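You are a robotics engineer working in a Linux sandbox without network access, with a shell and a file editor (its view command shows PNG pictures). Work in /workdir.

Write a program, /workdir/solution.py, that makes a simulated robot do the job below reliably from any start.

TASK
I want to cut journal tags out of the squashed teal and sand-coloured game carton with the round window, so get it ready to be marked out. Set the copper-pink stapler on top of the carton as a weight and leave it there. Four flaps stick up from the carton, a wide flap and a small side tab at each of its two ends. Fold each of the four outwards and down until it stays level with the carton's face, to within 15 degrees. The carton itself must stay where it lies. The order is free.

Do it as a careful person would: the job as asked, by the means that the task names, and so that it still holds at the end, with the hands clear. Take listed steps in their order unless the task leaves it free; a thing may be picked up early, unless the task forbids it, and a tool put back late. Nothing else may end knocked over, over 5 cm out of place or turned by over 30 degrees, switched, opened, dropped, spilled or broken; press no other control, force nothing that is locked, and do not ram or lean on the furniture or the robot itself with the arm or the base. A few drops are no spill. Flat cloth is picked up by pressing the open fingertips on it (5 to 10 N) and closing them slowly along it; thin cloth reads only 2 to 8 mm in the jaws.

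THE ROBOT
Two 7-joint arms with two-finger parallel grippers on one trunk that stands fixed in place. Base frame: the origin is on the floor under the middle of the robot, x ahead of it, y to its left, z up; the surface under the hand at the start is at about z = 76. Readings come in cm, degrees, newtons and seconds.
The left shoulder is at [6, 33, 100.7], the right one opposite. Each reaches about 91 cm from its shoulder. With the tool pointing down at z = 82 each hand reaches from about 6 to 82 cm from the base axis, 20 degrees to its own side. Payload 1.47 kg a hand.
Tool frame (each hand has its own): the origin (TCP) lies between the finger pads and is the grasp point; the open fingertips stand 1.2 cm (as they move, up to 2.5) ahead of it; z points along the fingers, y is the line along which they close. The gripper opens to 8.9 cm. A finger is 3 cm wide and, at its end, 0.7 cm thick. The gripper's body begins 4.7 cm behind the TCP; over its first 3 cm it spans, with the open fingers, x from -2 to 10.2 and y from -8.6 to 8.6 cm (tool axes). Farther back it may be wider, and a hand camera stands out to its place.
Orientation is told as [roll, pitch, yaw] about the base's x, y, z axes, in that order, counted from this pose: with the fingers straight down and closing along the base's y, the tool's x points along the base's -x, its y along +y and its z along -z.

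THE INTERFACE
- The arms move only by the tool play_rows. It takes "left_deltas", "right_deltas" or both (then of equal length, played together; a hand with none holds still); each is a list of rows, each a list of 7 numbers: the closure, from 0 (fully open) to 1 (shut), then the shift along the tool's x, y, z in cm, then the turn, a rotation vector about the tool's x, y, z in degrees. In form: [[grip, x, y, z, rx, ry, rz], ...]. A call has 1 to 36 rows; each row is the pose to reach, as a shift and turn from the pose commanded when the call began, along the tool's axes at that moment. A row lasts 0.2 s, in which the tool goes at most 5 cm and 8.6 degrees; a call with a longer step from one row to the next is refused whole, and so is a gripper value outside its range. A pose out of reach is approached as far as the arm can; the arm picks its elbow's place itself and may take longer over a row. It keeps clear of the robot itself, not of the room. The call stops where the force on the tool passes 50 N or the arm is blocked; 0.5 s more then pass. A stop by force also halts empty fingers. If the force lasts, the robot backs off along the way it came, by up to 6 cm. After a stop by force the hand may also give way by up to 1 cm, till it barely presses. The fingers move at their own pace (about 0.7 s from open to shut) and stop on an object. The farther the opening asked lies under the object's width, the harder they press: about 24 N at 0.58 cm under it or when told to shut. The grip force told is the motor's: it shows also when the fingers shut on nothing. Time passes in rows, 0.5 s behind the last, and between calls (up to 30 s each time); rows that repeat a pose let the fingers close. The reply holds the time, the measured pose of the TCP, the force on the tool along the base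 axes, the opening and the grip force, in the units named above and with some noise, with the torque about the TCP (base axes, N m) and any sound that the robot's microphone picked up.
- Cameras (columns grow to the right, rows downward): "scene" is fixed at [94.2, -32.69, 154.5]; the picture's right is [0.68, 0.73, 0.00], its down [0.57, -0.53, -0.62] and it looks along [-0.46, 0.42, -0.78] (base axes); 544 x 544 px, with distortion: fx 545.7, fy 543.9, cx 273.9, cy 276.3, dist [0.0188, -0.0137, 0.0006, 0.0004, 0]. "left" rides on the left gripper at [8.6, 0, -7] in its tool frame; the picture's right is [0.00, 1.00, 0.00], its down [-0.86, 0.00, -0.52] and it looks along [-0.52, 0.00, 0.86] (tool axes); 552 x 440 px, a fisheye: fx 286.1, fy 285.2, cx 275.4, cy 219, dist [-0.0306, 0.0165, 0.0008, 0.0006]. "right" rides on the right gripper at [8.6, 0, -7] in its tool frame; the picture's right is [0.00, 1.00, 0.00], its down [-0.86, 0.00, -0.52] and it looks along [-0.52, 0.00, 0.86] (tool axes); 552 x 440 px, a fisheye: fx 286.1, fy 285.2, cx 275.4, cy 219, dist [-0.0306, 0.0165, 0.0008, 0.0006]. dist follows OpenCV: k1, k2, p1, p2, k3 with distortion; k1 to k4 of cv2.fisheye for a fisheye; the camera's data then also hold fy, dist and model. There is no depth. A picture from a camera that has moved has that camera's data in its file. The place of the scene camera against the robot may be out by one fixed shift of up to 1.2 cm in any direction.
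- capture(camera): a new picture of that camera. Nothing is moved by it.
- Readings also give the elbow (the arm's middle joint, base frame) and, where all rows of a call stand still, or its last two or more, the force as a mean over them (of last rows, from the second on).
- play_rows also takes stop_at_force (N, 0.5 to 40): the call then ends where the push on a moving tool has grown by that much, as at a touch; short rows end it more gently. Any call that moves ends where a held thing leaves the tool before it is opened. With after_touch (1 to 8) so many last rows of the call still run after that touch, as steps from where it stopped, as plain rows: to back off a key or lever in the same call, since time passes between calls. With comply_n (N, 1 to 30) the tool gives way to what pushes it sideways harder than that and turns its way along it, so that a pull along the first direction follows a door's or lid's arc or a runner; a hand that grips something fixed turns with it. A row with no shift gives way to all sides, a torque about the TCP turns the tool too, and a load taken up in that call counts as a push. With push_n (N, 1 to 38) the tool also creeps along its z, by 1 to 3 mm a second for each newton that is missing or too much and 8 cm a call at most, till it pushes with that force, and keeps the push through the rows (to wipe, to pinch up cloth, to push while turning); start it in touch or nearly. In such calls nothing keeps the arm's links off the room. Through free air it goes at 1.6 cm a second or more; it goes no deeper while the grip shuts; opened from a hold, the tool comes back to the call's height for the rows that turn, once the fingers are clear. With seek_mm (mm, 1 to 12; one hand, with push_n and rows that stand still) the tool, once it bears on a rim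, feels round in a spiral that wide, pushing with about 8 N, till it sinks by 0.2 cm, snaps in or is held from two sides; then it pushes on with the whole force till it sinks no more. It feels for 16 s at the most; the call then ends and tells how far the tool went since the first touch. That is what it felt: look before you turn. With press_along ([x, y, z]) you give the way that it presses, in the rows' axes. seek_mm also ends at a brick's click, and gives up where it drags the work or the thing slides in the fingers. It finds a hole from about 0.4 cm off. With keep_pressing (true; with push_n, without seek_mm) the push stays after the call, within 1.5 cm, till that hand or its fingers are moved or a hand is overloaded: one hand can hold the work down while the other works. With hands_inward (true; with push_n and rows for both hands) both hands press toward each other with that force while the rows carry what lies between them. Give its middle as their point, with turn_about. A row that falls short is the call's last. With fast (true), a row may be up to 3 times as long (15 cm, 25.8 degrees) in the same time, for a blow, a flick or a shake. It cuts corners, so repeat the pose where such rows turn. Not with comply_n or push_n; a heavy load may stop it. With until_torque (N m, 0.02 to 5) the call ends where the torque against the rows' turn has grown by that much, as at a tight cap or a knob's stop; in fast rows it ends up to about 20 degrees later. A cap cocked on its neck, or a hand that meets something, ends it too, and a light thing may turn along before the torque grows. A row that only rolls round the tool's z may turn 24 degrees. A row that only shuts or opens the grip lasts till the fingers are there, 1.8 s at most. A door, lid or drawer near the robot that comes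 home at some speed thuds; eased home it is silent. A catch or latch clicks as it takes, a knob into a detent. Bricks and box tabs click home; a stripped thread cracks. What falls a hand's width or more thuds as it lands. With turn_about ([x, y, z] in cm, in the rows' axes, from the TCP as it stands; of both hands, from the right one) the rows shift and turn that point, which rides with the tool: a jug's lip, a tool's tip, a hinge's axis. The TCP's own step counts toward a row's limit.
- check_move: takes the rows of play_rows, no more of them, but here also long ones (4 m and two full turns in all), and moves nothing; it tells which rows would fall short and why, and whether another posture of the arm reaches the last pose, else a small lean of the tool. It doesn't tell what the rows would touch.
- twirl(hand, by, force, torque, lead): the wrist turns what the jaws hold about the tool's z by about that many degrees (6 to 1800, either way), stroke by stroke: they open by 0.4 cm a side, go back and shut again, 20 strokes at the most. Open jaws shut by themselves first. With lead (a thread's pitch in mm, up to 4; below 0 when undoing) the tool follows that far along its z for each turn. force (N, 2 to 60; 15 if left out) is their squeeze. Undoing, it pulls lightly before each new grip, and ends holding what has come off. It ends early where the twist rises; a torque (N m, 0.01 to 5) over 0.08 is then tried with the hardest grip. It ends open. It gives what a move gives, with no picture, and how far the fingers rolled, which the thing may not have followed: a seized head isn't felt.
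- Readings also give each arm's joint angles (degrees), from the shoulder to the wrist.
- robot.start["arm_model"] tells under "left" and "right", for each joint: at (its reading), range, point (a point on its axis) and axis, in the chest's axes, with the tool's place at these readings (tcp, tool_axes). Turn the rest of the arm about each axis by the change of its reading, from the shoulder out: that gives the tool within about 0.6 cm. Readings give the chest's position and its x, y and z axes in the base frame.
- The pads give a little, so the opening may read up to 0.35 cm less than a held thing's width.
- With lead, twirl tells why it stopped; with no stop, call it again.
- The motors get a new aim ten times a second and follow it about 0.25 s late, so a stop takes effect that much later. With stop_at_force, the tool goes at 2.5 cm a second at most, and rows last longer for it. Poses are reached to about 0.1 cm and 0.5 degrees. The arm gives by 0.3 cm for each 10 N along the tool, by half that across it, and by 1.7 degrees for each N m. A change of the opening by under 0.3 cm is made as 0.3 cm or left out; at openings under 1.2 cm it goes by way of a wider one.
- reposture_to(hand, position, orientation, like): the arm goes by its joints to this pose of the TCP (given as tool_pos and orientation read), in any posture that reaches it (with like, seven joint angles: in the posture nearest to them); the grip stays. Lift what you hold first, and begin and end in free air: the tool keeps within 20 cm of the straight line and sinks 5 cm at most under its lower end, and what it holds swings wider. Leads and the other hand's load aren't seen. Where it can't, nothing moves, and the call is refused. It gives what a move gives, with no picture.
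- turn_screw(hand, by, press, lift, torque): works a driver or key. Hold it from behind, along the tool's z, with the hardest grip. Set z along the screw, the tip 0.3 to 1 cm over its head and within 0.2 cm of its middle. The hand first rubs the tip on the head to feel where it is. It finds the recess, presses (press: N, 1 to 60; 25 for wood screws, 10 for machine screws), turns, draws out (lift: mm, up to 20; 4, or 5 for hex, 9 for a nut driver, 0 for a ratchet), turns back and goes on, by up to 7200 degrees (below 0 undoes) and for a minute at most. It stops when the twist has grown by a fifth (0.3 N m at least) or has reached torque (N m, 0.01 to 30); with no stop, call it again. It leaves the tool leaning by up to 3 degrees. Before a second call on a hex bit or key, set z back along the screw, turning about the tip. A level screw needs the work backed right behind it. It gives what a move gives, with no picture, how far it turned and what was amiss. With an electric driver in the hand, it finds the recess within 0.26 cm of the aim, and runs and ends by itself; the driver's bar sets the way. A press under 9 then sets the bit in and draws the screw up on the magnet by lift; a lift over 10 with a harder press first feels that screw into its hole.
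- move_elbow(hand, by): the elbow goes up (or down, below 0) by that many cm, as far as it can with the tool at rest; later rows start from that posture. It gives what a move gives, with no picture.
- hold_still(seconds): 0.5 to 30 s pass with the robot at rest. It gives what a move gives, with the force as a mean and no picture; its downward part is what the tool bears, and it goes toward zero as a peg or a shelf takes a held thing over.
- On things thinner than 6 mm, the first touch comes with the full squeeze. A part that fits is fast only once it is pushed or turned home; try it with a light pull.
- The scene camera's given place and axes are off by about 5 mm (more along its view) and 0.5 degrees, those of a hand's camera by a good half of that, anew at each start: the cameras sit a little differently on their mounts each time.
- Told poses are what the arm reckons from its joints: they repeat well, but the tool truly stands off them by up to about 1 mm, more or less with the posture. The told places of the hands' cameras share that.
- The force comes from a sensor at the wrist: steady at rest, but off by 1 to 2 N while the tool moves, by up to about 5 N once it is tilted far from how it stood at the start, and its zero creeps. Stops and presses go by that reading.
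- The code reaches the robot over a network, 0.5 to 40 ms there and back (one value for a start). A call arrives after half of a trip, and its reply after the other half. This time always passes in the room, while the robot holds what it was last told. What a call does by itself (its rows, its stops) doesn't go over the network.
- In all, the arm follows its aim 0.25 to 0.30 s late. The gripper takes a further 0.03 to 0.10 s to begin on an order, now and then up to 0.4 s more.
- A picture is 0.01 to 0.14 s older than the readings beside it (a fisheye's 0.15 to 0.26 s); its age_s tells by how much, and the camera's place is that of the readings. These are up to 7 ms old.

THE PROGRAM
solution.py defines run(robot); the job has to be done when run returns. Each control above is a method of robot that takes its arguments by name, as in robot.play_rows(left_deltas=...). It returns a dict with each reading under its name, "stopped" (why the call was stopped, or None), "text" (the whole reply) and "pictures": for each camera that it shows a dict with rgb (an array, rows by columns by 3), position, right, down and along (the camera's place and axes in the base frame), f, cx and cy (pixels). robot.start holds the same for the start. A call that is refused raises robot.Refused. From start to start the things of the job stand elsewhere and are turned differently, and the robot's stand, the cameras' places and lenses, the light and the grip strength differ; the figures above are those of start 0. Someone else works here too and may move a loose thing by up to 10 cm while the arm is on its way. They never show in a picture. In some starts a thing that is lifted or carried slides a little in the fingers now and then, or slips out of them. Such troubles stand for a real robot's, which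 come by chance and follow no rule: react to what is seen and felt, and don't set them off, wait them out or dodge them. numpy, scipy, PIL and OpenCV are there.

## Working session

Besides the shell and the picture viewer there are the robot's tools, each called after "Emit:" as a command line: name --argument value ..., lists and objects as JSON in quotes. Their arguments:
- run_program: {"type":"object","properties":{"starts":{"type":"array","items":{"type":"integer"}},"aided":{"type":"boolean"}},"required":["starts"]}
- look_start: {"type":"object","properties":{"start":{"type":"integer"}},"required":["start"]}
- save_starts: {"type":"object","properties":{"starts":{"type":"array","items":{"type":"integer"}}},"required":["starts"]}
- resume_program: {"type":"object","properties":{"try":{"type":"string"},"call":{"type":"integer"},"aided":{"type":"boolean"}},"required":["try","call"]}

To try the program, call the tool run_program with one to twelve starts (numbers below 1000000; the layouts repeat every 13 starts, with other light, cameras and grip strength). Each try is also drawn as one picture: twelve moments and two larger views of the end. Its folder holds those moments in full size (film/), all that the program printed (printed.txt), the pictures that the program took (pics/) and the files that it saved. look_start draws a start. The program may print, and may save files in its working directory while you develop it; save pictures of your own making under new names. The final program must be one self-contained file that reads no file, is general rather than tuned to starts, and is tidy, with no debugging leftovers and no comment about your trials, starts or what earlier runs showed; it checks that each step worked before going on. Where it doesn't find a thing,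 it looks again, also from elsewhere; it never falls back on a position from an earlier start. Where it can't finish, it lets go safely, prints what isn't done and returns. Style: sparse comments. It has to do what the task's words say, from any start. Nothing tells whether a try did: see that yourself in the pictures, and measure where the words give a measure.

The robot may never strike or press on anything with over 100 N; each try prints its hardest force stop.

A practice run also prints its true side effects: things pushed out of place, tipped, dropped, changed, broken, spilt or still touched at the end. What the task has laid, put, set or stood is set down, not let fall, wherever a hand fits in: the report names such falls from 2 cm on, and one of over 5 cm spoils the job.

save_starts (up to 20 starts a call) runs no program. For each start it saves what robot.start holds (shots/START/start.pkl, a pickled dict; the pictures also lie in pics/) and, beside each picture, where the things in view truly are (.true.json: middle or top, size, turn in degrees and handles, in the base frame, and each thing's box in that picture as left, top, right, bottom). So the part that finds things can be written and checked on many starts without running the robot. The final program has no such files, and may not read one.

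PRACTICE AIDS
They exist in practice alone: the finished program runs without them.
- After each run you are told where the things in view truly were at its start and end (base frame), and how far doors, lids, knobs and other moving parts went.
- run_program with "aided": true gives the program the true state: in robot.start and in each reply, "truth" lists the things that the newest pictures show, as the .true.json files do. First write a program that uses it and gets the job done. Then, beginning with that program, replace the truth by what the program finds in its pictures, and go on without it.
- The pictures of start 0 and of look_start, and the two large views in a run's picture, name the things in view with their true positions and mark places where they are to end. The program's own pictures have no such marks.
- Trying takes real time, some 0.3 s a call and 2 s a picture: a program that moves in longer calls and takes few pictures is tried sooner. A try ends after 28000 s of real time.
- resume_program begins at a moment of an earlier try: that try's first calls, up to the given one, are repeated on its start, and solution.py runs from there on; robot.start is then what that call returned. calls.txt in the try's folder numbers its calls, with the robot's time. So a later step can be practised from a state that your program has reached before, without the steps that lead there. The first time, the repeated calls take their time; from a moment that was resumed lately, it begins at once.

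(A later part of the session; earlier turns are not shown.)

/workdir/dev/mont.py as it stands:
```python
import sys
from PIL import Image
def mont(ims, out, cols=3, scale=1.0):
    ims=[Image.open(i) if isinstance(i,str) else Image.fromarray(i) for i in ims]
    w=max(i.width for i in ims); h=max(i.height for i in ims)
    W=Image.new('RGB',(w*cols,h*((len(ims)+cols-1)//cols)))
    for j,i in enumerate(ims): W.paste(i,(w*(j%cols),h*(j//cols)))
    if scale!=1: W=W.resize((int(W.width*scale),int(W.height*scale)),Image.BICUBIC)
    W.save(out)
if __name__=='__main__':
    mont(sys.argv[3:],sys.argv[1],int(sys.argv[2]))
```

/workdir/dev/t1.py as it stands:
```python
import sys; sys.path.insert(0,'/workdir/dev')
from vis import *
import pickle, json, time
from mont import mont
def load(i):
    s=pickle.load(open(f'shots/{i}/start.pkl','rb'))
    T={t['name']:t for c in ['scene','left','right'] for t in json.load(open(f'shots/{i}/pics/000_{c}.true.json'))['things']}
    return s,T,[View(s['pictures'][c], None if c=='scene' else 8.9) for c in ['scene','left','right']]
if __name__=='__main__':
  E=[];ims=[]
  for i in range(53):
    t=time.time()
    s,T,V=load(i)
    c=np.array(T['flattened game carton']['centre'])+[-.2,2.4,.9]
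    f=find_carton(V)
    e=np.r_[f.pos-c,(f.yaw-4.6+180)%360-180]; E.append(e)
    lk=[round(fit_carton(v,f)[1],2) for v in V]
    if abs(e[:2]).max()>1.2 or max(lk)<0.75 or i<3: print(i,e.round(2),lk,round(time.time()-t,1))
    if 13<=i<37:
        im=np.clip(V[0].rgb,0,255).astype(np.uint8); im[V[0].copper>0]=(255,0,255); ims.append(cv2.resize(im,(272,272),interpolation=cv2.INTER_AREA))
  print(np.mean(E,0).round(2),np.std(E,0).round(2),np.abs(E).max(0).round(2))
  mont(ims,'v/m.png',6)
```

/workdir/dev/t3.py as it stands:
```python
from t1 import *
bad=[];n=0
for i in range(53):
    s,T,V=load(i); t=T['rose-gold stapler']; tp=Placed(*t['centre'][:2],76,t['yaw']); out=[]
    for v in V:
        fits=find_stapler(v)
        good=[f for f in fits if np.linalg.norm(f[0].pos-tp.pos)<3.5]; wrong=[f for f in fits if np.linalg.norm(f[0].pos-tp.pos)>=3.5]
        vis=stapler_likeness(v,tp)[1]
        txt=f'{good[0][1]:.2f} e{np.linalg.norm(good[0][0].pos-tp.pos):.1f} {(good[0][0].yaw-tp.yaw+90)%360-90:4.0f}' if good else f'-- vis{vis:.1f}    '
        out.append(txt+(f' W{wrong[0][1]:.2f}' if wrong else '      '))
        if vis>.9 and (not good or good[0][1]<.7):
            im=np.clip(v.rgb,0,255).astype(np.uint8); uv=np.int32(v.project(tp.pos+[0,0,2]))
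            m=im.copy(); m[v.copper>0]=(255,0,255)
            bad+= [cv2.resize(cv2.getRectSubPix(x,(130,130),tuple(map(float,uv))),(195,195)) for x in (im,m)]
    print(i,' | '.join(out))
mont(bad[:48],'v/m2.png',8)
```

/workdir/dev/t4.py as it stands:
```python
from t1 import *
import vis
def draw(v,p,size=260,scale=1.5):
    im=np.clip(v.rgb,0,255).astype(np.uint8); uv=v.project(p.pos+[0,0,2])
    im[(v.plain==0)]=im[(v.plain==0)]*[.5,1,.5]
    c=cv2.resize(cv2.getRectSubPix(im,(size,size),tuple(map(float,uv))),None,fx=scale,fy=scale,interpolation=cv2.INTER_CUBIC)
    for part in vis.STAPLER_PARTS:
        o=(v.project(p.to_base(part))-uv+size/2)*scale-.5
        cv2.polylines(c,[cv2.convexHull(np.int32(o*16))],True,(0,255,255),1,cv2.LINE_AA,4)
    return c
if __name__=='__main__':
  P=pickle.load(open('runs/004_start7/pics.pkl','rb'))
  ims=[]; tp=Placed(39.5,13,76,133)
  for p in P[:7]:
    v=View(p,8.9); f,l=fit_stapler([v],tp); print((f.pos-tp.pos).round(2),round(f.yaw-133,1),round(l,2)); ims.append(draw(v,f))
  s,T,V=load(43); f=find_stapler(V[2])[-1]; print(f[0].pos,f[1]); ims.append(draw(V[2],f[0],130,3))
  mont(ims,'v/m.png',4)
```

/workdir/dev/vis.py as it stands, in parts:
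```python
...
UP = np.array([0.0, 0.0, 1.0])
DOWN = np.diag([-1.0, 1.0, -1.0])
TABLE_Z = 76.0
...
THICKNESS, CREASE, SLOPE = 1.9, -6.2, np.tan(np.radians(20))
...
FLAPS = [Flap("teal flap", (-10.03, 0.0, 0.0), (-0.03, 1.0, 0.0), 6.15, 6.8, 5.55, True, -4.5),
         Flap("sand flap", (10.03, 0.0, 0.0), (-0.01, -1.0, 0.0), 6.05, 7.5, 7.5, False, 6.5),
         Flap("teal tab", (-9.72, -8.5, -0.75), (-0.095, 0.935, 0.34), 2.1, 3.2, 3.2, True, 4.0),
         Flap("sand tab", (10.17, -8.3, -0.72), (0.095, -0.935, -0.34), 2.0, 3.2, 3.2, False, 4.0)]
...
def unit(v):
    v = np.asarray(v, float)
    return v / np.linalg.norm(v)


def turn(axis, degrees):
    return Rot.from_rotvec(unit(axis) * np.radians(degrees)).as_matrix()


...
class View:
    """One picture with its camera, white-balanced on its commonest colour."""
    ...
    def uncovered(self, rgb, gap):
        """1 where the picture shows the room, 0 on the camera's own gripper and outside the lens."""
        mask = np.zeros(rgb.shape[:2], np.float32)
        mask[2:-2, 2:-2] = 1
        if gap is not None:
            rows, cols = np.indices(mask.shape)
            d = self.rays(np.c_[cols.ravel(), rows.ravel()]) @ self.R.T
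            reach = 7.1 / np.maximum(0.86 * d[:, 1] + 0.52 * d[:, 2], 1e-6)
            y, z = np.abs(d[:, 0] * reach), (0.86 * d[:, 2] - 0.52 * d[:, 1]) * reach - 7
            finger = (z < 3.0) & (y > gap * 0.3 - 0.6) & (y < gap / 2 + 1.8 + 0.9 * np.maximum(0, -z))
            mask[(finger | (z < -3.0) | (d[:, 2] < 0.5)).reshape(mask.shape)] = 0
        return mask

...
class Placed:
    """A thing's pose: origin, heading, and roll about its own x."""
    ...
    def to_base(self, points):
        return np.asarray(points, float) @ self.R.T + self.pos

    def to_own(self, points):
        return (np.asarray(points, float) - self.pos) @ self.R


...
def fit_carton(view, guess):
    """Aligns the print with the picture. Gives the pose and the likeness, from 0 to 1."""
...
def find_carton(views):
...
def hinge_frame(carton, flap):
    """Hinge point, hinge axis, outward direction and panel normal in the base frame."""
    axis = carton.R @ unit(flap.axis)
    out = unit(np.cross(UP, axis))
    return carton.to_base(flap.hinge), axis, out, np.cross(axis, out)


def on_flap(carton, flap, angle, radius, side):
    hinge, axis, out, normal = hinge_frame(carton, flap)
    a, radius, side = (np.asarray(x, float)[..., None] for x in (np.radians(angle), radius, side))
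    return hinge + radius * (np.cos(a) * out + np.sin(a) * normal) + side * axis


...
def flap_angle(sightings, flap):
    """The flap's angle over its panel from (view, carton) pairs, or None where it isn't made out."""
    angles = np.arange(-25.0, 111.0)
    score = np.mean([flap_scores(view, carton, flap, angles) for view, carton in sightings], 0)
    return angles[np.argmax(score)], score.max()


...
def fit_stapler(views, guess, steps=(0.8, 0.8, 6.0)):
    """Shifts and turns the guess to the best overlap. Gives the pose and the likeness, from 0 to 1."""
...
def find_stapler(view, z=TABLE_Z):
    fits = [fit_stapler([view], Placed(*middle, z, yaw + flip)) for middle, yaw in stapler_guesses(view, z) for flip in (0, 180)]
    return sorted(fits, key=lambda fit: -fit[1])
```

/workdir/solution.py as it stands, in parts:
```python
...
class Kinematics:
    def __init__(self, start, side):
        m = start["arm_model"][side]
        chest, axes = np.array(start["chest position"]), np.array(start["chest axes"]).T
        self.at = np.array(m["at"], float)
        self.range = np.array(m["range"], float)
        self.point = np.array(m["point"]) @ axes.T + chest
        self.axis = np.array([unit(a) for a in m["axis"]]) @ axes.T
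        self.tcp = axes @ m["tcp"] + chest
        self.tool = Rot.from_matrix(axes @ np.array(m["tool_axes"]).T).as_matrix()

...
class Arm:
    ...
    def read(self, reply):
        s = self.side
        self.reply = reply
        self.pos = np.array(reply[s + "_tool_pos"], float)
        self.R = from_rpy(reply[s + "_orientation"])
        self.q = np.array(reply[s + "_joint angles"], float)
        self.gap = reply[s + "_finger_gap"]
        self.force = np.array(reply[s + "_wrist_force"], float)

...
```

View /workdir/v/m.png

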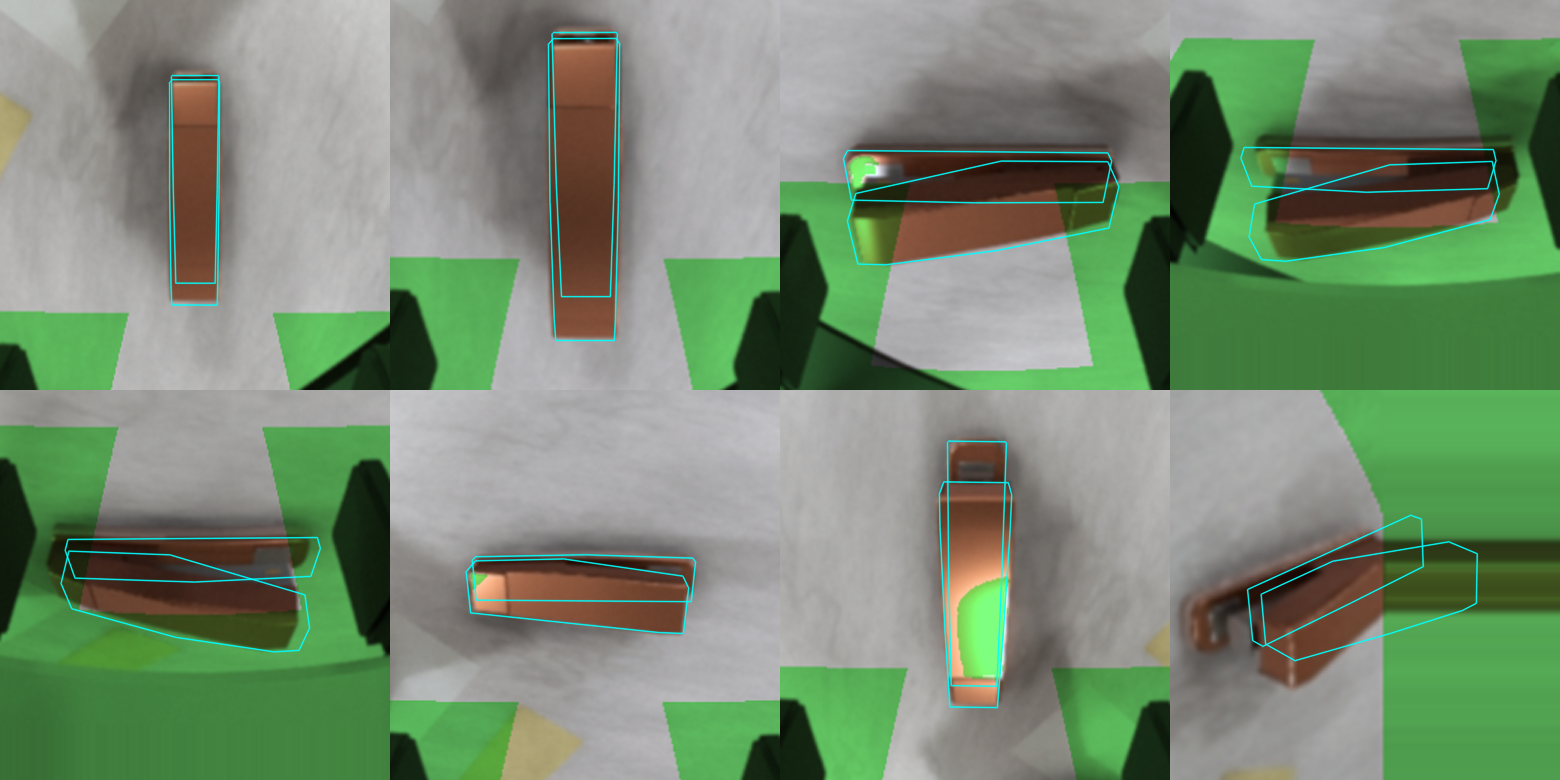

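```bash
cd /workdir
cd dev; python3 - <<'EOF'
s=open('vis.py').read()
s=s.replace("finger = (z < 3.0) & (y > gap * 0.3 - 0.6) & (y < gap / 2 + 1.8 + 0.9 * np.maximum(0, -z))",
"finger = (z < 2.9 - 0.015 * gap ** 2) & (y > 0.34 * gap - 0.2) & (y < gap / 2 + 1.5 + 0.9 * np.maximum(0, -z))")
open('vis.py','w').write(s)
EOF
cat > act.py <<'EOF'


SAFE_Z = 96.0
LEVEL = 15.0
FINGERTIP = np.array([[x, y, 2.42] for x in (-1.5, 1.5) for y in (-0.5, 0.5)])
CAMERA = np.array([8.6, 0.0, -7.0])
# The shut hand as boxes in the tool frame: fingers, knuckles, links, body, plug, camera, wrist.
HAND = np.array([[(-1.5, -0.7, 0.3), (1.5, 0.7, 2.42)], [(-1.6, -1.4, -2.0), (1.6, 1.4, 0.3)],
                 [(-1.7, -3.0, -3.5), (1.7, 3.0, -2.0)], [(-2.5, -6.0, -9.0), (2.5, 6.0, -3.5)],
                 [(-6.0, -5.5, -17.0), (4.0, 5.5, -9.0)], [(4.0, -2.0, -12.0), (10.4, 2.0, -4.7)],
                 [(-11.0, -7.0, -30.0), (5.0, 7.0, -19.0)]])
STAPLER_POINTS = np.array([(x, y, h * min(5.8, 4.8 + 0.24 * x)) for x in np.linspace(-7, 7, 15) for y in (-1.4, 1.4) for h in (0, 0.5, 1)])
GRIP_X, OPEN = -1.2, 0.25
RESTING_PLACE = np.array([0.8, -1.5, 0.0])
VANTAGES = [(-7, 12), (3, 12), (-7, 3), (3, 4), (-7, -14), (3, -14)]
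SEARCH = [(45, 0), (45, 22), (45, -22), (62, 15), (62, -15), (30, 0)]


class Trouble(Exception):
    pass


def heading_of(v):
    return np.degrees(np.arctan2(v[1], v[0]))


def tool_axes(heading, lean, camera_side=None):
    """Fingers down and leaning towards the heading, the camera on that side unless another is given."""
    ahead = turn(UP, heading)[:, 0]
    z = np.sin(np.radians(lean)) * ahead - np.cos(np.radians(lean)) * UP
    x = ahead if camera_side is None else camera_side
    x = unit(x - z * (x @ z))
    return np.c_[x, np.cross(z, x), z]


def lowest_corner(R, normal=UP):
    corners = FINGERTIP @ R.T
    return corners[np.argmin(corners @ normal)]


def clearance(pos, R, points):
    p = ((points - pos) @ R)[:, None]
    return np.linalg.norm(np.maximum(0, np.maximum(HAND[:, 0] - p, p - HAND[:, 1])), axis=-1).min()


def flap_points(carton, flap, angles):
    grid = np.meshgrid(angles, np.linspace(0, flap.length, 6), np.linspace(-flap.half_width, flap.half_width, 11))
    return on_flap(carton, flap, *grid).reshape(-1, 3)


class Kinematics:
    def __init__(self, start, side):
        model = start["arm_model"][side]
        chest, axes = np.array(start["chest position"]), np.array(start["chest axes"]).T
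        self.at, self.range = np.array(model["at"], float), np.array(model["range"], float)
        self.points = np.array(model["point"]) @ axes.T + chest
        self.axes = np.array([unit(a) for a in model["axis"]]) @ axes.T
        self.tcp = axes @ model["tcp"] + chest
        self.tool = Rot.from_matrix(axes @ np.array(model["tool_axes"]).T).as_matrix()

    def forward(self, q):
        R, t, points, axes = np.eye(3), np.zeros(3), [], []
        for T, p, a in zip(Rot.from_rotvec(self.axes * np.radians(q - self.at)[:, None]).as_matrix(), self.points, self.axes):
            points.append(R @ p + t)
            axes.append(R @ a)
            R, t = R @ T, R @ (p - T @ p) + t
        return R @ self.tcp + t, R @ self.tool, np.array(points), np.array(axes)

    def posture(self, pos, R):
        """Joint angles that reach the pose with some travel to spare, or None."""
        q = np.array([20.0, 20, 0, 80, 0, 60, 20])
        for _ in range(40):
            p, Q, points, axes = self.forward(q)
            error = np.r_[pos - p, 20 * Rot.from_matrix(R @ Q.T).as_rotvec()]
            if np.linalg.norm(error) < 0.05:
                return q if 48 < q[3] < 160 and abs(q[6]) < 150 else None
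            J = np.r_[np.cross(axes, p - points).T, 20 * axes.T]
            dq = np.degrees(J.T @ np.linalg.solve(J @ J.T + np.eye(6), error))
            q = np.clip(q + dq / max(1, np.abs(dq).max() / 15), self.range[:, 0] + 5, self.range[:, 1] - 5)
        return None


class Arm:
    def __init__(self, robot, side):
        self.robot, self.side = robot, side
        self.kinematics = Kinematics(robot.start, side)
        self.shoulder = self.kinematics.points[0]
        self.home = self.shoulder + [30, 6 * np.sign(self.shoulder[1]), 2]
        self.grip = 0.0
        self.read(robot.start)

    def read(self, reply):
        self.pos = np.array(reply[self.side + "_tool_pos"], float)
        self.R = Rot.from_euler("xyz", reply[self.side + "_orientation"], degrees=True).as_matrix() @ DOWN
        self.joints = np.array(reply[self.side + "_joint angles"], float)
        self.force = np.array(reply[self.side + "_wrist_force"], float)
        self.gap = reply[self.side + "_finger_gap"]
        return reply["stopped"]

    def reaches(self, points, R):
        return all(self.kinematics.posture(p, R) is not None for p in points)

    def move(self, points, R=None, step=4.0, **options):
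        """Goes straight through the points, turning to R on the first leg. Gives why it was stopped, if it was."""
        R = self.R if R is None else R
        rows, p0, R0 = [], self.pos, self.R
        for p1 in np.asarray(points, float):
            w = Rot.from_matrix(R0.T @ R).as_rotvec()
            n = int(max(np.linalg.norm(p1 - p0) / step, np.degrees(np.linalg.norm(w)) / 7)) + 1
            rows += [(p0 + s * (p1 - p0), R0 @ Rot.from_rotvec(s * w).as_matrix()) for s in np.arange(1, n + 1) / n]
            p0, R0 = p1, R
        rows.append(rows[-1])
        for first in range(0, len(rows), 24):
            deltas = [[self.grip, *(self.R.T @ (p - self.pos)).tolist(), *Rot.from_matrix(self.R.T @ Q).as_rotvec(degrees=True).tolist()]
                      for p, Q in rows[first:first + 24]]
            stopped = self.read(self.robot.play_rows(**{self.side + "_deltas": deltas}, **options))
            if stopped:
                return stopped
        return None

    def go(self, points, R=None, **options):
        stopped = self.move(points, R, **options)
        if stopped or np.linalg.norm(self.pos - points[-1]) > 1.0:
            raise Trouble(f"the {self.side} hand fell short ({stopped})")

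    def rise(self, z=SAFE_Z):
        """Lifts the hand, drawing it in if the arm is stretched."""
        if self.pos[2] < z - 0.5:
            inwards = unit((self.shoulder - self.pos) * [1, 1, 0])
            top = np.r_[self.pos[:2], z]
            top = next((top + d * inwards for d in (0, 4, 8) if self.reaches([top + d * inwards], self.R)), top)
            self.move([np.r_[self.pos[:2], min(z, self.pos[2] + 6)], top])

    def travel(self, pos, R, z=SAFE_Z):
        """Reaches a pose in free air, crossing over no lower than z."""
        self.rise(z)
        over = np.r_[pos[:2], max(z, pos[2])]
        posture = self.kinematics.posture(over, R)
        if posture is not None and abs(posture[6] - self.joints[6]) > 130:
            self.rise(SAFE_Z + 3)
            self.read(self.robot.reposture_to(hand=self.side, position=[*over[:2].tolist(), max(SAFE_Z + 3, float(over[2]))],
                                              orientation=Rot.from_matrix(R @ DOWN).as_euler("xyz", degrees=True).tolist(), like=posture.tolist()))
        self.go([over, pos], R)

    def park(self):
        if np.linalg.norm(self.pos - self.home) > 2:
            self.rise()
            self.move([self.home])

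    def set_grip(self, grip):
        if grip != self.grip:
            self.grip = grip
            self.move([self.pos] * 4)

    def lower_to_touch(self, z, force):
        return self.move([np.r_[self.pos[:2], z]], step=0.15, stop_at_force=force) is not None

    def look(self):
        return View(self.robot.capture(camera=self.side)["pictures"][self.side], self.gap)


class Job:
    def __init__(self, robot):
        self.robot = robot
        self.arms = [Arm(robot, "left"), Arm(robot, "right")]
        self.carton = self.stapler = self.face_z = None
        self.angles = {flap: None for flap in FLAPS}
        self.inspected_by = None

    @property
    def table_z(self):
        return TABLE_Z if self.face_z is None else self.face_z - THICKNESS

    def use(self, arm):
        for other in self.arms:
            if other is not arm:
                other.park()
        return arm

    def looks(self):
        """Ever more pictures of the table: from the scene camera, then from the hands."""
        yield View(self.robot.capture(camera="scene")["pictures"]["scene"])
        for x, y in SEARCH:
            arm = self.use(self.arms[y < 0])
            arm.travel(np.array([x, y, 102.0]), tool_axes(0, 12))
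            yield arm.look()

    def locate_carton(self):
        for view in self.looks():
            self.carton = find_carton([view])
            if self.carton:
                return
        raise Trouble("the carton wasn't found")

    def inspect(self, arm):
        """Takes the carton's pose and the flaps' angles anew, from two or more places."""
        self.use(arm).set_grip(1.0)
        along = self.carton.R[:, 0]
        R = tool_axes(heading_of(along * np.sign(along @ (self.carton.pos - arm.shoulder))), 26)
        spots = [self.carton.to_base([u, v, 27]) - R @ CAMERA for u, v in VANTAGES]
        sightings, angles = [], {}
        for spot in (spot for spot in spots if arm.reaches([spot], R)):
            arm.travel(spot, R, spot[2])
            view = arm.look()
            carton, likeness = fit_carton(view, self.carton)
            if likeness < 0.55:
                carton = find_carton([view])
            if carton is None:
                continue
            if sightings and np.linalg.norm(carton.pos - self.carton.pos) > 1.0:
                sightings = []
            sightings.append((view, carton))
            self.carton = carton
            angles = {flap: flap_angle(sightings, flap) for flap in FLAPS}
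            if len(sightings) > 1 and None not in angles.values():
                break
        if not sightings:
            self.locate_carton()
            raise Trouble("the carton wasn't seen from close by")
        x, y, z = np.mean([carton.pos for _, carton in sightings], 0)
        self.carton = Placed(x, y, z if self.face_z is None else self.face_z, self.carton.yaw)
        self.angles, self.inspected_by = angles, arm
        self.sightings = sightings
        self.note_stapler([view for view, _ in sightings])

    def note_stapler(self, views):
        fits = [fit for view in views for z in (self.table_z, self.table_z + THICKNESS) for fit in find_stapler(view, z)]
        fits = [(s, likeness) for s, likeness in fits if likeness > 0.55 and (s.pos[2] > self.table_z + 1) == self.over_carton(s)]
        if fits:
            self.stapler = max(fits, key=lambda fit: fit[1])[0]
        return bool(fits)

    def over_carton(self, stapler):
        u, v, _ = self.carton.to_own(stapler.pos)
        return abs(u) < 10 and -9 < v < 6

    def feel_face(self, arm):
        """Finds the height of the carton's face by a light touch where it is backed from below."""
        spot = self.carton.to_base([1.0, -3.0, 0.0])
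        for lean in (10, 20, 30, 40):
            R = tool_axes(heading_of(spot - arm.shoulder), lean)
            contact = spot - lowest_corner(R)
            if arm.reaches([contact, contact + 10 * UP], R):
                break
        arm.travel(contact + 1.5 * UP, R, contact[2] + 10)
        for _ in range(3):
            touched = arm.lower_to_touch(contact[2] - 1.5, 2.0)
            z = arm.pos[2] + lowest_corner(arm.R)[2]
            if not touched or z < spot[2] + 1.0:
                break
        arm.rise(contact[2] + 10)
        if not touched or abs(z - spot[2]) > 1.2:
            raise Trouble("the carton's face wasn't felt")
        self.face_z = self.carton.pos[2] = z

    def is_level(self, flap, spare=0.0):
        return self.angles[flap] is not None and abs(self.angles[flap]) <= LEVEL - spare

    def wants_folding(self, flap):
        return self.angles[flap] is None or self.angles[flap] > flap.aim + 5

    def fold_path(self, arm, flap, end):
        """The least leaning tool axes and the points that take the fingertip round the hinge, or None."""
        hinge, axis, out, normal = hinge_frame(self.carton, flap)
        radius, away = 0.68 * flap.length, (hinge - arm.shoulder) * [1, 1, 0]
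        angle = 70 if self.angles[flap] is None else self.angles[flap]
        obstacles = np.concatenate([flap_points(self.carton, f, [55, 70, 85] if a is None else [a]) for f, a in self.angles.items() if f != flap])
        if self.stapler:
            stapler = self.stapler.to_base(STAPLER_POINTS)
            sweep = flap_points(self.carton, flap, np.linspace(end, angle, 8))
            if np.linalg.norm(sweep[:, None] - stapler, axis=-1).min() < 0.8:
                return None
            obstacles = np.r_[obstacles, stapler + 0.5 * UP]
        sides = [0.0] if flap.half_width < 3 else np.array([0.0, -3.0, 3.0]) * np.sign(axis @ away)
        for lean in (12, 20, 28, 35, 41, 47):
            R = tool_axes(heading_of(away), lean, out * np.sign(out @ away))
            corner = lowest_corner(R, turn(axis, end) @ normal)
            for side in sides:
                arc = list(on_flap(self.carton, flap, np.linspace(min(70, angle + 30), end, 9), radius, side) - corner)
                if angle > 30:
                    arc.insert(0, arc[0] - out * (np.max((FINGERTIP @ R.T - corner) @ out) + 1.5 + radius * max(0, (angle - 60) / 50)))
                path = [np.r_[arc[0][:2], self.carton.pos[2] + 12], *arc, arc[-1] + 3 * UP]
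                if arm.reaches([path[0], path[-4], path[-2], path[-1]], R) and min(clearance(p, R, obstacles) for p in path) > 0.6:
                    return R, path
        return None

    def fold(self, flap, end):
        """Folds one flap with the hand that needs to lean least. Tells whether there was a way to."""
        plans = [(arm, self.fold_path(arm, flap, end)) for arm in self.arms]
        plans = [(plan[0][2, 2] - 0.08 * (arm is self.inspected_by), arm) for arm, plan in plans if plan]
        if not plans:
            return False
        arm = min(plans, key=lambda plan: plan[0])[1]
        if arm is not self.inspected_by:
            self.inspect(arm)
        if self.face_z is None:
            self.feel_face(arm)
        plan = self.fold_path(arm, flap, end)
        if plan is None:
            return False
        R, path = plan
        arm.travel(path[0], R, path[0][2])
        arm.go(path[1:2], R, step=2.0)
        arm.move(path[2:-1], R, step=0.6, stop_at_force=4.0)
        arm.go([arm.pos + 3 * UP], R, step=1.5)
        self.inspect(arm)
        return True

    def fold_flaps(self):
        for flap in FLAPS:
            end = flap.aim
            for _ in range(3):
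                if not self.wants_folding(flap) or not self.fold(flap, end):
                    break
                if self.angles[flap] is not None and self.angles[flap] < flap.aim + 25:
                    end -= np.clip(self.angles[flap] - flap.aim, 0, 6)

    def locate_stapler(self):
        if not any(self.note_stapler([view]) for view in self.looks()):
            self.stapler = None
            raise Trouble("the stapler wasn't found")

    def carry_plan(self, arm):
        """Tool axes and TCP for taking the stapler and for setting it down, or None."""
        away = self.carton.pos - arm.shoulder
        lengthwise = heading_of(self.carton.R[:, 0] * np.sign(self.carton.R[:, 0] @ away))
        back = 180 * (np.cos(np.radians(self.stapler.yaw - lengthwise)) < 0)
        goal = Placed(*self.carton.to_base(RESTING_PLACE), lengthwise + back)
        for lean in (6, 12, 18, 24):
            take, put = tool_axes(self.stapler.yaw + back, lean), tool_axes(lengthwise, lean)
            hold = [GRIP_X, 0, 0.35 - lowest_corner(take)[2]]
            start, finish = self.stapler.to_base(hold), goal.to_base(hold)
            if arm.reaches([start, start + 10 * UP], take) and arm.reaches([finish, finish + 7 * UP], put):
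                return take, start, put, finish
        return None

    def line_up(self, arm):
        """Hovers over the stapler till two pictures agree on where it lies."""
        for _ in range(4):
            plan = self.carry_plan(arm)
            if plan is None:
                raise Trouble("the stapler is out of reach")
            take, start = plan[:2]
            aside = next((s for s in (7, -7) if arm.reaches([start + 13 * UP + s * take[:, 1]], take)), 0)
            arm.travel(start + 13 * UP + aside * take[:, 1], take, start[2] + 13)
            views = [arm.look()]
            arm.go([start + 10 * UP], take)
            views.append(arm.look())
            before = self.stapler
            if not (self.note_stapler(views[1:]) or self.note_stapler(views[:1])):
                self.locate_stapler()
                continue
            s = self.stapler
            self.stapler, likeness = max((fit_stapler(views, Placed(*s.pos, s.yaw + flip)) for flip in (0, 180)), key=lambda fit: fit[1])
            if likeness > 0.7 and np.linalg.norm(self.stapler.pos - before.pos) < 2.5:
                return self.carry_plan(arm)
        raise Trouble("the stapler couldn't be made out from close by")

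    def set_stapler(self):
        self.locate_stapler()
        arm = self.use(next((arm for arm in self.arms if self.carry_plan(arm)), self.arms[0]))
        self.inspected_by = None
        arm.rise()
        arm.set_grip(OPEN)
        take, start, put, finish = self.line_up(arm)
        arm.go([start + 7 * UP], take)
        arm.go([start], take, step=0.5, stop_at_force=5.0)
        arm.set_grip(1.0)
        arm.look()
        if not 2.0 < arm.gap < 3.3:
            raise Trouble("the stapler wasn't gripped")
        low, high = start[2] + 2.5, finish[2] + 2.3
        beside = finish + self.carton.R @ [0, 14, 0]
        corner = beside + self.carton.R @ [-22, 2, 0]
        arm.go([np.r_[start[:2], low]], take, step=1.0)
        arm.look()
        arm.go([np.r_[corner[:2], low], np.r_[beside[:2], high]], put, step=2.5)
        arm.look()
        arm.go([np.r_[finish[:2], high]], put, step=2.5)
        arm.look()
        arm.lower_to_touch(finish[2] - 0.3, 2.5)
        arm.set_grip(OPEN)
        arm.go([arm.pos + 7 * UP], step=2.0)
        self.inspect(arm)

    def do(self):
        start = self.robot.start["pictures"]
        self.carton = find_carton([View(start["scene"])] + [View(start[arm.side], arm.gap) for arm in self.arms])
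        if self.carton is None:
            self.locate_carton()
        self.note_stapler([View(start["scene"])] + [View(start[arm.side], arm.gap) for arm in self.arms])
        self.inspect(self.arms[0])
        self.fold_flaps()
        self.set_stapler()
        for arm in self.arms:
            arm.park()


def run(robot):
    Job(robot).do()
EOF
python3 - <<'EOF'
s=open('vis.py').read()
s=s.replace("    return angles[np.argmax(score)], score.max()","    return angles[np.argmax(score)] if score.max() > 0.15 else None")
open('vis.py','w').write(s)
EOF
cat > log.py <<'EOF'


import pickle
SEEN = {}
NAMES = ["barcode flap of the game carton", "top flap of the game carton", "blue side tab of the game carton", "sand side tab of the game carton"]
OFFS = [-12, 6, 0, 0]
CLOCK = [0]
RECORD = []
class Spy:
    def __init__(self, robot):
        self._r = robot; self.start = robot.start; self.Refused = robot.Refused; self.note(robot.start)
    def note(self, r):
        CLOCK[0] = r.get("time_s", CLOCK[0])
        for t in r.get("truth") or []: SEEN[t["name"]] = t
    def __getattr__(self, k):
        f = getattr(self._r, k)
        def g(**kw):
            r = f(**kw); self.note(r)
            if r.get("stopped") and "as much as was asked" not in r["stopped"]: print("   STOP", CLOCK[0], k, r["stopped"][:200])
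            if "heard" in r["text"] or "sound" in r["text"]: print("   SOUND", CLOCK[0], [l for l in r["text"].split("\n") if "heard" in l or "sound" in l])
            if k == "capture":
                c = kw["camera"]; RECORD.append(dict(pic=dict(r["pictures"][c]), cam=c, t=CLOCK[0], gap=GAPS.get(c), truth={n: dict(v) for n, v in SEEN.items() if "carton" in n or "stapler" in n}, tag=STACK[-1] if STACK else ""))
            for s in ("left", "right"):
                if s + "_finger_gap" in r: GAPS[s] = r[s + "_finger_gap"]
            return r
        return g
GAPS = {"left": 8.9, "right": 8.9}
STACK = []
def show(p):
    return None if p is None else [round(float(x), 2) for x in (*p.pos, p.yaw, p.roll)]
def wrap(cls, name):
    f = getattr(cls, name)
    def g(self, *a, **kw):
        STACK.append(name)
        try:
            return f(self, *a, **kw)
        except Exception as e:
            print("   EXC", name, repr(e)[:200]); raise
        finally:
            STACK.pop()
            args = [getattr(x, "side", getattr(x, "name", x)) for x in a if not isinstance(x, (list, np.ndarray))]
            line = f"{CLOCK[0]:6.1f} {name}{args}"
            if name == "inspect": line += f" C{show(self.carton)} A{[None if v is None else round(float(v)) for v in self.angles.values()]}"
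            if name == "feel_face": line += f" z={self.face_z}"
            if name not in ("fold", "feel_face"): line += f" S{show(self.stapler)}"
            if NAMES[3] in SEEN and name not in ("fold",):
                s = SEEN["rose-gold stapler"]; c = SEEN["flattened game carton"]
                line += f" | T{[round(SEEN[n]['now'] + o) for n, o in zip(NAMES, OFFS)]} c{(np.array(c['centre'][:2]) + [-.2, 2.4]).round(1).tolist()} s{s['centre']} {s['yaw']} {s['tilt']}"
            print(line)
    setattr(cls, name, g)
for n in ("inspect", "feel_face", "fold", "locate_stapler", "locate_carton", "line_up", "set_stapler", "pick_up", "carry", "set_down", "stand_up"):
    if hasattr(Job, n): wrap(Job, n)
_run = run
def run(robot):
    try:
        _run(Spy(robot))
    finally:
        pickle.dump(RECORD, open("rec.pkl", "wb"))
EOF
cat > mk.sh <<'EOF'
#!/bin/bash
cd /workdir/dev; if [ "$1" = log ]; then cat vis.py act.py $2 log.py > ../solution.py; else cat vis.py act.py > ../solution.py; fi; python3 -m py_compile ../solution.py; rm -rf ../__pycache__
EOF
chmod +x mk.sh; ./mk.sh log
```

```text
(no output)
```

Emit:
run_program --starts '[1]' --aided true

```text
start 1: the program crashed; ended at 119 s after 67 calls; force stops 0; side effects: none; picture: runs/008_start1/film.png
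truly, at the start (base frame, cm): rose-gold stapler middle [47.0, -5.4, 77.4], turned 171.0 degrees; flattened game carton middle [72.4, -1.2, 77.0], turned -90.0 degrees; barcode flap of the game carton middle [60.4, 0.4, 80.7], turned to 70.0 degrees (shut -5.0, open 150.0); blue side tab of the game carton middle [62.7, -8.4, 78.6], turned to 70.0 degrees (shut -5.0, open 150.0); top flap of the game carton middle [83.1, 2.1, 81.4], turned to 70.0 degrees (shut -5.0, open 150.0); sand side tab of the game carton middle [83.6, -6.6, 78.6], turned to 70.0 degrees (shut -5.0, open 150.0); stapler arm middle [46.2, -5.2, 80.7], turned to -0.0 degrees (shut 0.0, open 7.0); cap of the glue pen middle [68.5, -31.9, 87.1], turned -116.0 degrees; staple magazine middle [46.9, -5.4, 78.6], turned to -0.0 degrees (shut 0.0, open 4.0); cream hang card with a checked header middle [62.7, -20.5, 76.2], turned -85.0 degrees; glue pen middle [68.6, -31.8, 81.8], turned -116.0 degrees; plain white card middle [65.3, -19.3, 76.0], turned -97.0 degrees; blank manila tag middle [61.0, 20.0, 76.0], turned -84.0 degrees; aged tan card middle [68.9, -31.5, 76.1], turned -135.0 degrees; brown kraft card middle [66.0, -38.9, 76.0], turned -56.0 degrees; windmill postage stamp middle [70.3, -17.3, 76.3], turned -86.0 degrees
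truly, at the end (base frame, cm): rose-gold stapler middle [41.6, 2.5, 77.4], turned 174.0 degrees; flattened game carton middle [72.4, -1.2, 77.0], turned -90.0 degrees; barcode flap of the game carton middle [58.7, 0.2, 77.5], turned to 6.3 degrees (shut -5.0, open 150.0); blue side tab of the game carton middle [61.6, -8.2, 77.3], turned to 6.8 degrees (shut -5.0, open 150.0); top flap of the game carton middle [85.8, 2.2, 78.3], turned to 1.4 degrees (shut -5.0, open 150.0); sand side tab of the game carton middle [84.5, -6.0, 77.3], turned to 2.8 degrees (shut -5.0, open 150.0); staple magazine middle [41.5, 2.5, 78.6], turned to -0.0 degrees (shut 0.0, open 4.0); stapler arm middle [40.8, 2.6, 80.7], turned to -0.0 degrees (shut 0.0, open 7.0); long white offcut middle [62.4, 8.6, 76.0], turned -89.0 degrees; cream hang card with a checked header middle [62.7, -20.5, 76.2], turned -85.0 degrees; plain white card middle [65.3, -19.3, 76.0], turned -97.0 degrees; windmill postage stamp middle [70.3, -17.3, 76.3], turned -86.0 degrees; plum-headed sticker card sealed in its sleeve middle [72.4, -17.3, 76.1], turned -132.0 degrees; blank manila tag middle [61.0, 20.0, 76.0], turned -84.0 degrees; landscape picture card middle [78.7, -7.8, 76.0], turned -51.0 degrees; aged tan card middle [68.9, -31.5, 76.1], turned -135.0 degrees
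truly, parts that move: barcode flap of the game carton turns from -5 (shut) to 150 (open) degrees: 70 at the start, 6.3 to 70 on the way, 6.3 at the end; blue side tab of the game carton turns from -5 (shut) to 150 (open) degrees: 70 at the start, 6.8 to 70 on the way, 6.8 at the end; top flap of the game carton turns from -5 (shut) to 150 (open) degrees: 70 at the start, 1.4 to 70 on the way, 1.4 at the end; sand side tab of the game carton turns from -5 (shut) to 150 (open) degrees: 70 at the start, 2.8 to 70 on the way, 2.8 at the end; stapler arm turns from 0 (shut) to 7 (open) degrees: -0 at the start, -0 to -0 on the way, -0 at the end; staple magazine turns from 0 (shut) to 4 (open) degrees: -0 at the start, -0 to -0 on the way, -0 at the end
  14.7 inspect['left'] C[72.17, 0.97, 78.02, 4.21, 0.0] A[58, 74, 66, 66] S[47.49, -5.78, 76.0, 352.25, 0.0] | T[58, 76, 70, 70] c[72.2, 1.2] s[47.0, -5.4, 77.4] 171.0 0
  22.3 feel_face['left'] z=77.93209707020115 | T[58, 76, 70, 70] c[72.2, 1.2] s[47.0, -5.4, 77.4] 171.0 0
  36.6 inspect['left'] C[72.18, 0.95, 77.93, 4.21, 0.0] A[-8, 74, 66, 66] S[47.49, -5.78, 76.0, 352.25, 0.0] | T[-6, 76, 70, 70] c[72.2, 1.2] s[47.0, -5.4, 77.4] 171.0 0
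  36.6 fold['teal flap', -4.5]
  54.6 inspect['left'] C[72.18, 0.97, 77.93, 4.15, 0.0] A[-8, 7, 66, 66] S[47.49, -5.78, 76.0, 352.25, 0.0] | T[-6, 8, 70, 70] c[72.3, 1.2] s[47.0, -5.4, 77.4] 171.0 0
  54.6 fold['sand flap', 6.5]
  69.2 inspect['left'] C[72.12, 0.92, 77.93, 3.82, 0.0] A[-7, 7, -2, 66] S[47.49, -5.78, 76.0, 352.25, 0.0] | T[-6, 8, 7, 70] c[72.2, 1.2] s[47.0, -5.4, 77.4] 171.0 0
  69.2 fold['teal tab', 4.0]
  83.9 inspect['right'] C[71.99, 1.19, 77.93, 3.88, 0.0] A[-8, 7, -5, 64] S[47.49, -5.78, 76.0, 352.25, 0.0] | T[-6, 8, 7, 70] c[72.2, 1.2] s[47.0, -5.4, 77.4] 171.0 0
  99.7 inspect['right'] C[72.03, 1.1, 77.93, 4.07, 0.0] A[-8, 9, -4, 6] S[47.49, -5.78, 76.0, 352.25, 0.0] | T[-6, 7, 7, 3] c[72.2, 1.2] s[47.0, -5.4, 77.4] 171.0 0
  99.7 fold['sand tab', 4.0]
  99.7 locate_stapler[] S[47.51, -5.79, 76.03, 352.24, 0.0] | T[-6, 7, 7, 3] c[72.2, 1.2] s[47.0, -5.4, 77.4] 171.0 0
 111.8 line_up['left'] S[46.92, -5.44, 76.03, 170.36, 0.0] | T[-6, 7, 7, 3] c[72.2, 1.2] s[47.0, -5.4, 77.4] 171.0 0
   EXC set_stapler Trouble("the stapler wasn't gripped")
 118.8 set_stapler[] S[46.92, -5.44, 76.03, 170.36, 0.0] | T[-6, 7, 7, 3] c[72.2, 1.2] s[41.6, 2.5, 77.4] 174.0 0
Traceback (most recent call last):
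  File "solution.py", line 762, in run
    _run(Spy(robot))
    ~~~~^^^^^^^^^^^^
  File "solution.py", line 706, in run
    Job(robot).do()
    ~~~~~~~~~~~~~^^
  File "solution.py", line 700, in do
    self.set_stapler()
    ~~~~~~~~~~~~~~~~^^
  File "solution.py", line 742, in g
    return f(self, *a, **kw)
  File "solution.py", line 677, in set_stapler
    raise Trouble("the stapler wasn't gripped")
<run_path>.Trouble: the stapler wasn't gripped
```

```bash
cd /workdir; ls; wc -l dev/*.py; cat dev/mk.sh
```

```text
dev
pics
runs
shots
solution.py
start0
v
  400 dev/act.py
  159 dev/base.py
   11 dev/col.py
   23 dev/e1.py
   29 dev/e2.py
   40 dev/e3.py
   61 dev/e4.py
   22 dev/flapview.py
   58 dev/log.py
   31 dev/meas.py
   11 dev/mont.py
   19 dev/ortho.py
   22 dev/t1.py
   10 dev/t2.py
   16 dev/t3.py
   17 dev/t4.py
   10 dev/tr.py
  306 dev/vis.py
 1245 total
#!/bin/bash
cd /workdir/dev; if [ "$1" = log ]; then cat vis.py act.py $2 log.py > ../solution.py; else cat vis.py act.py > ../solution.py; fi; python3 -m py_compile ../solution.py; rm -rf ../__pycache__
```

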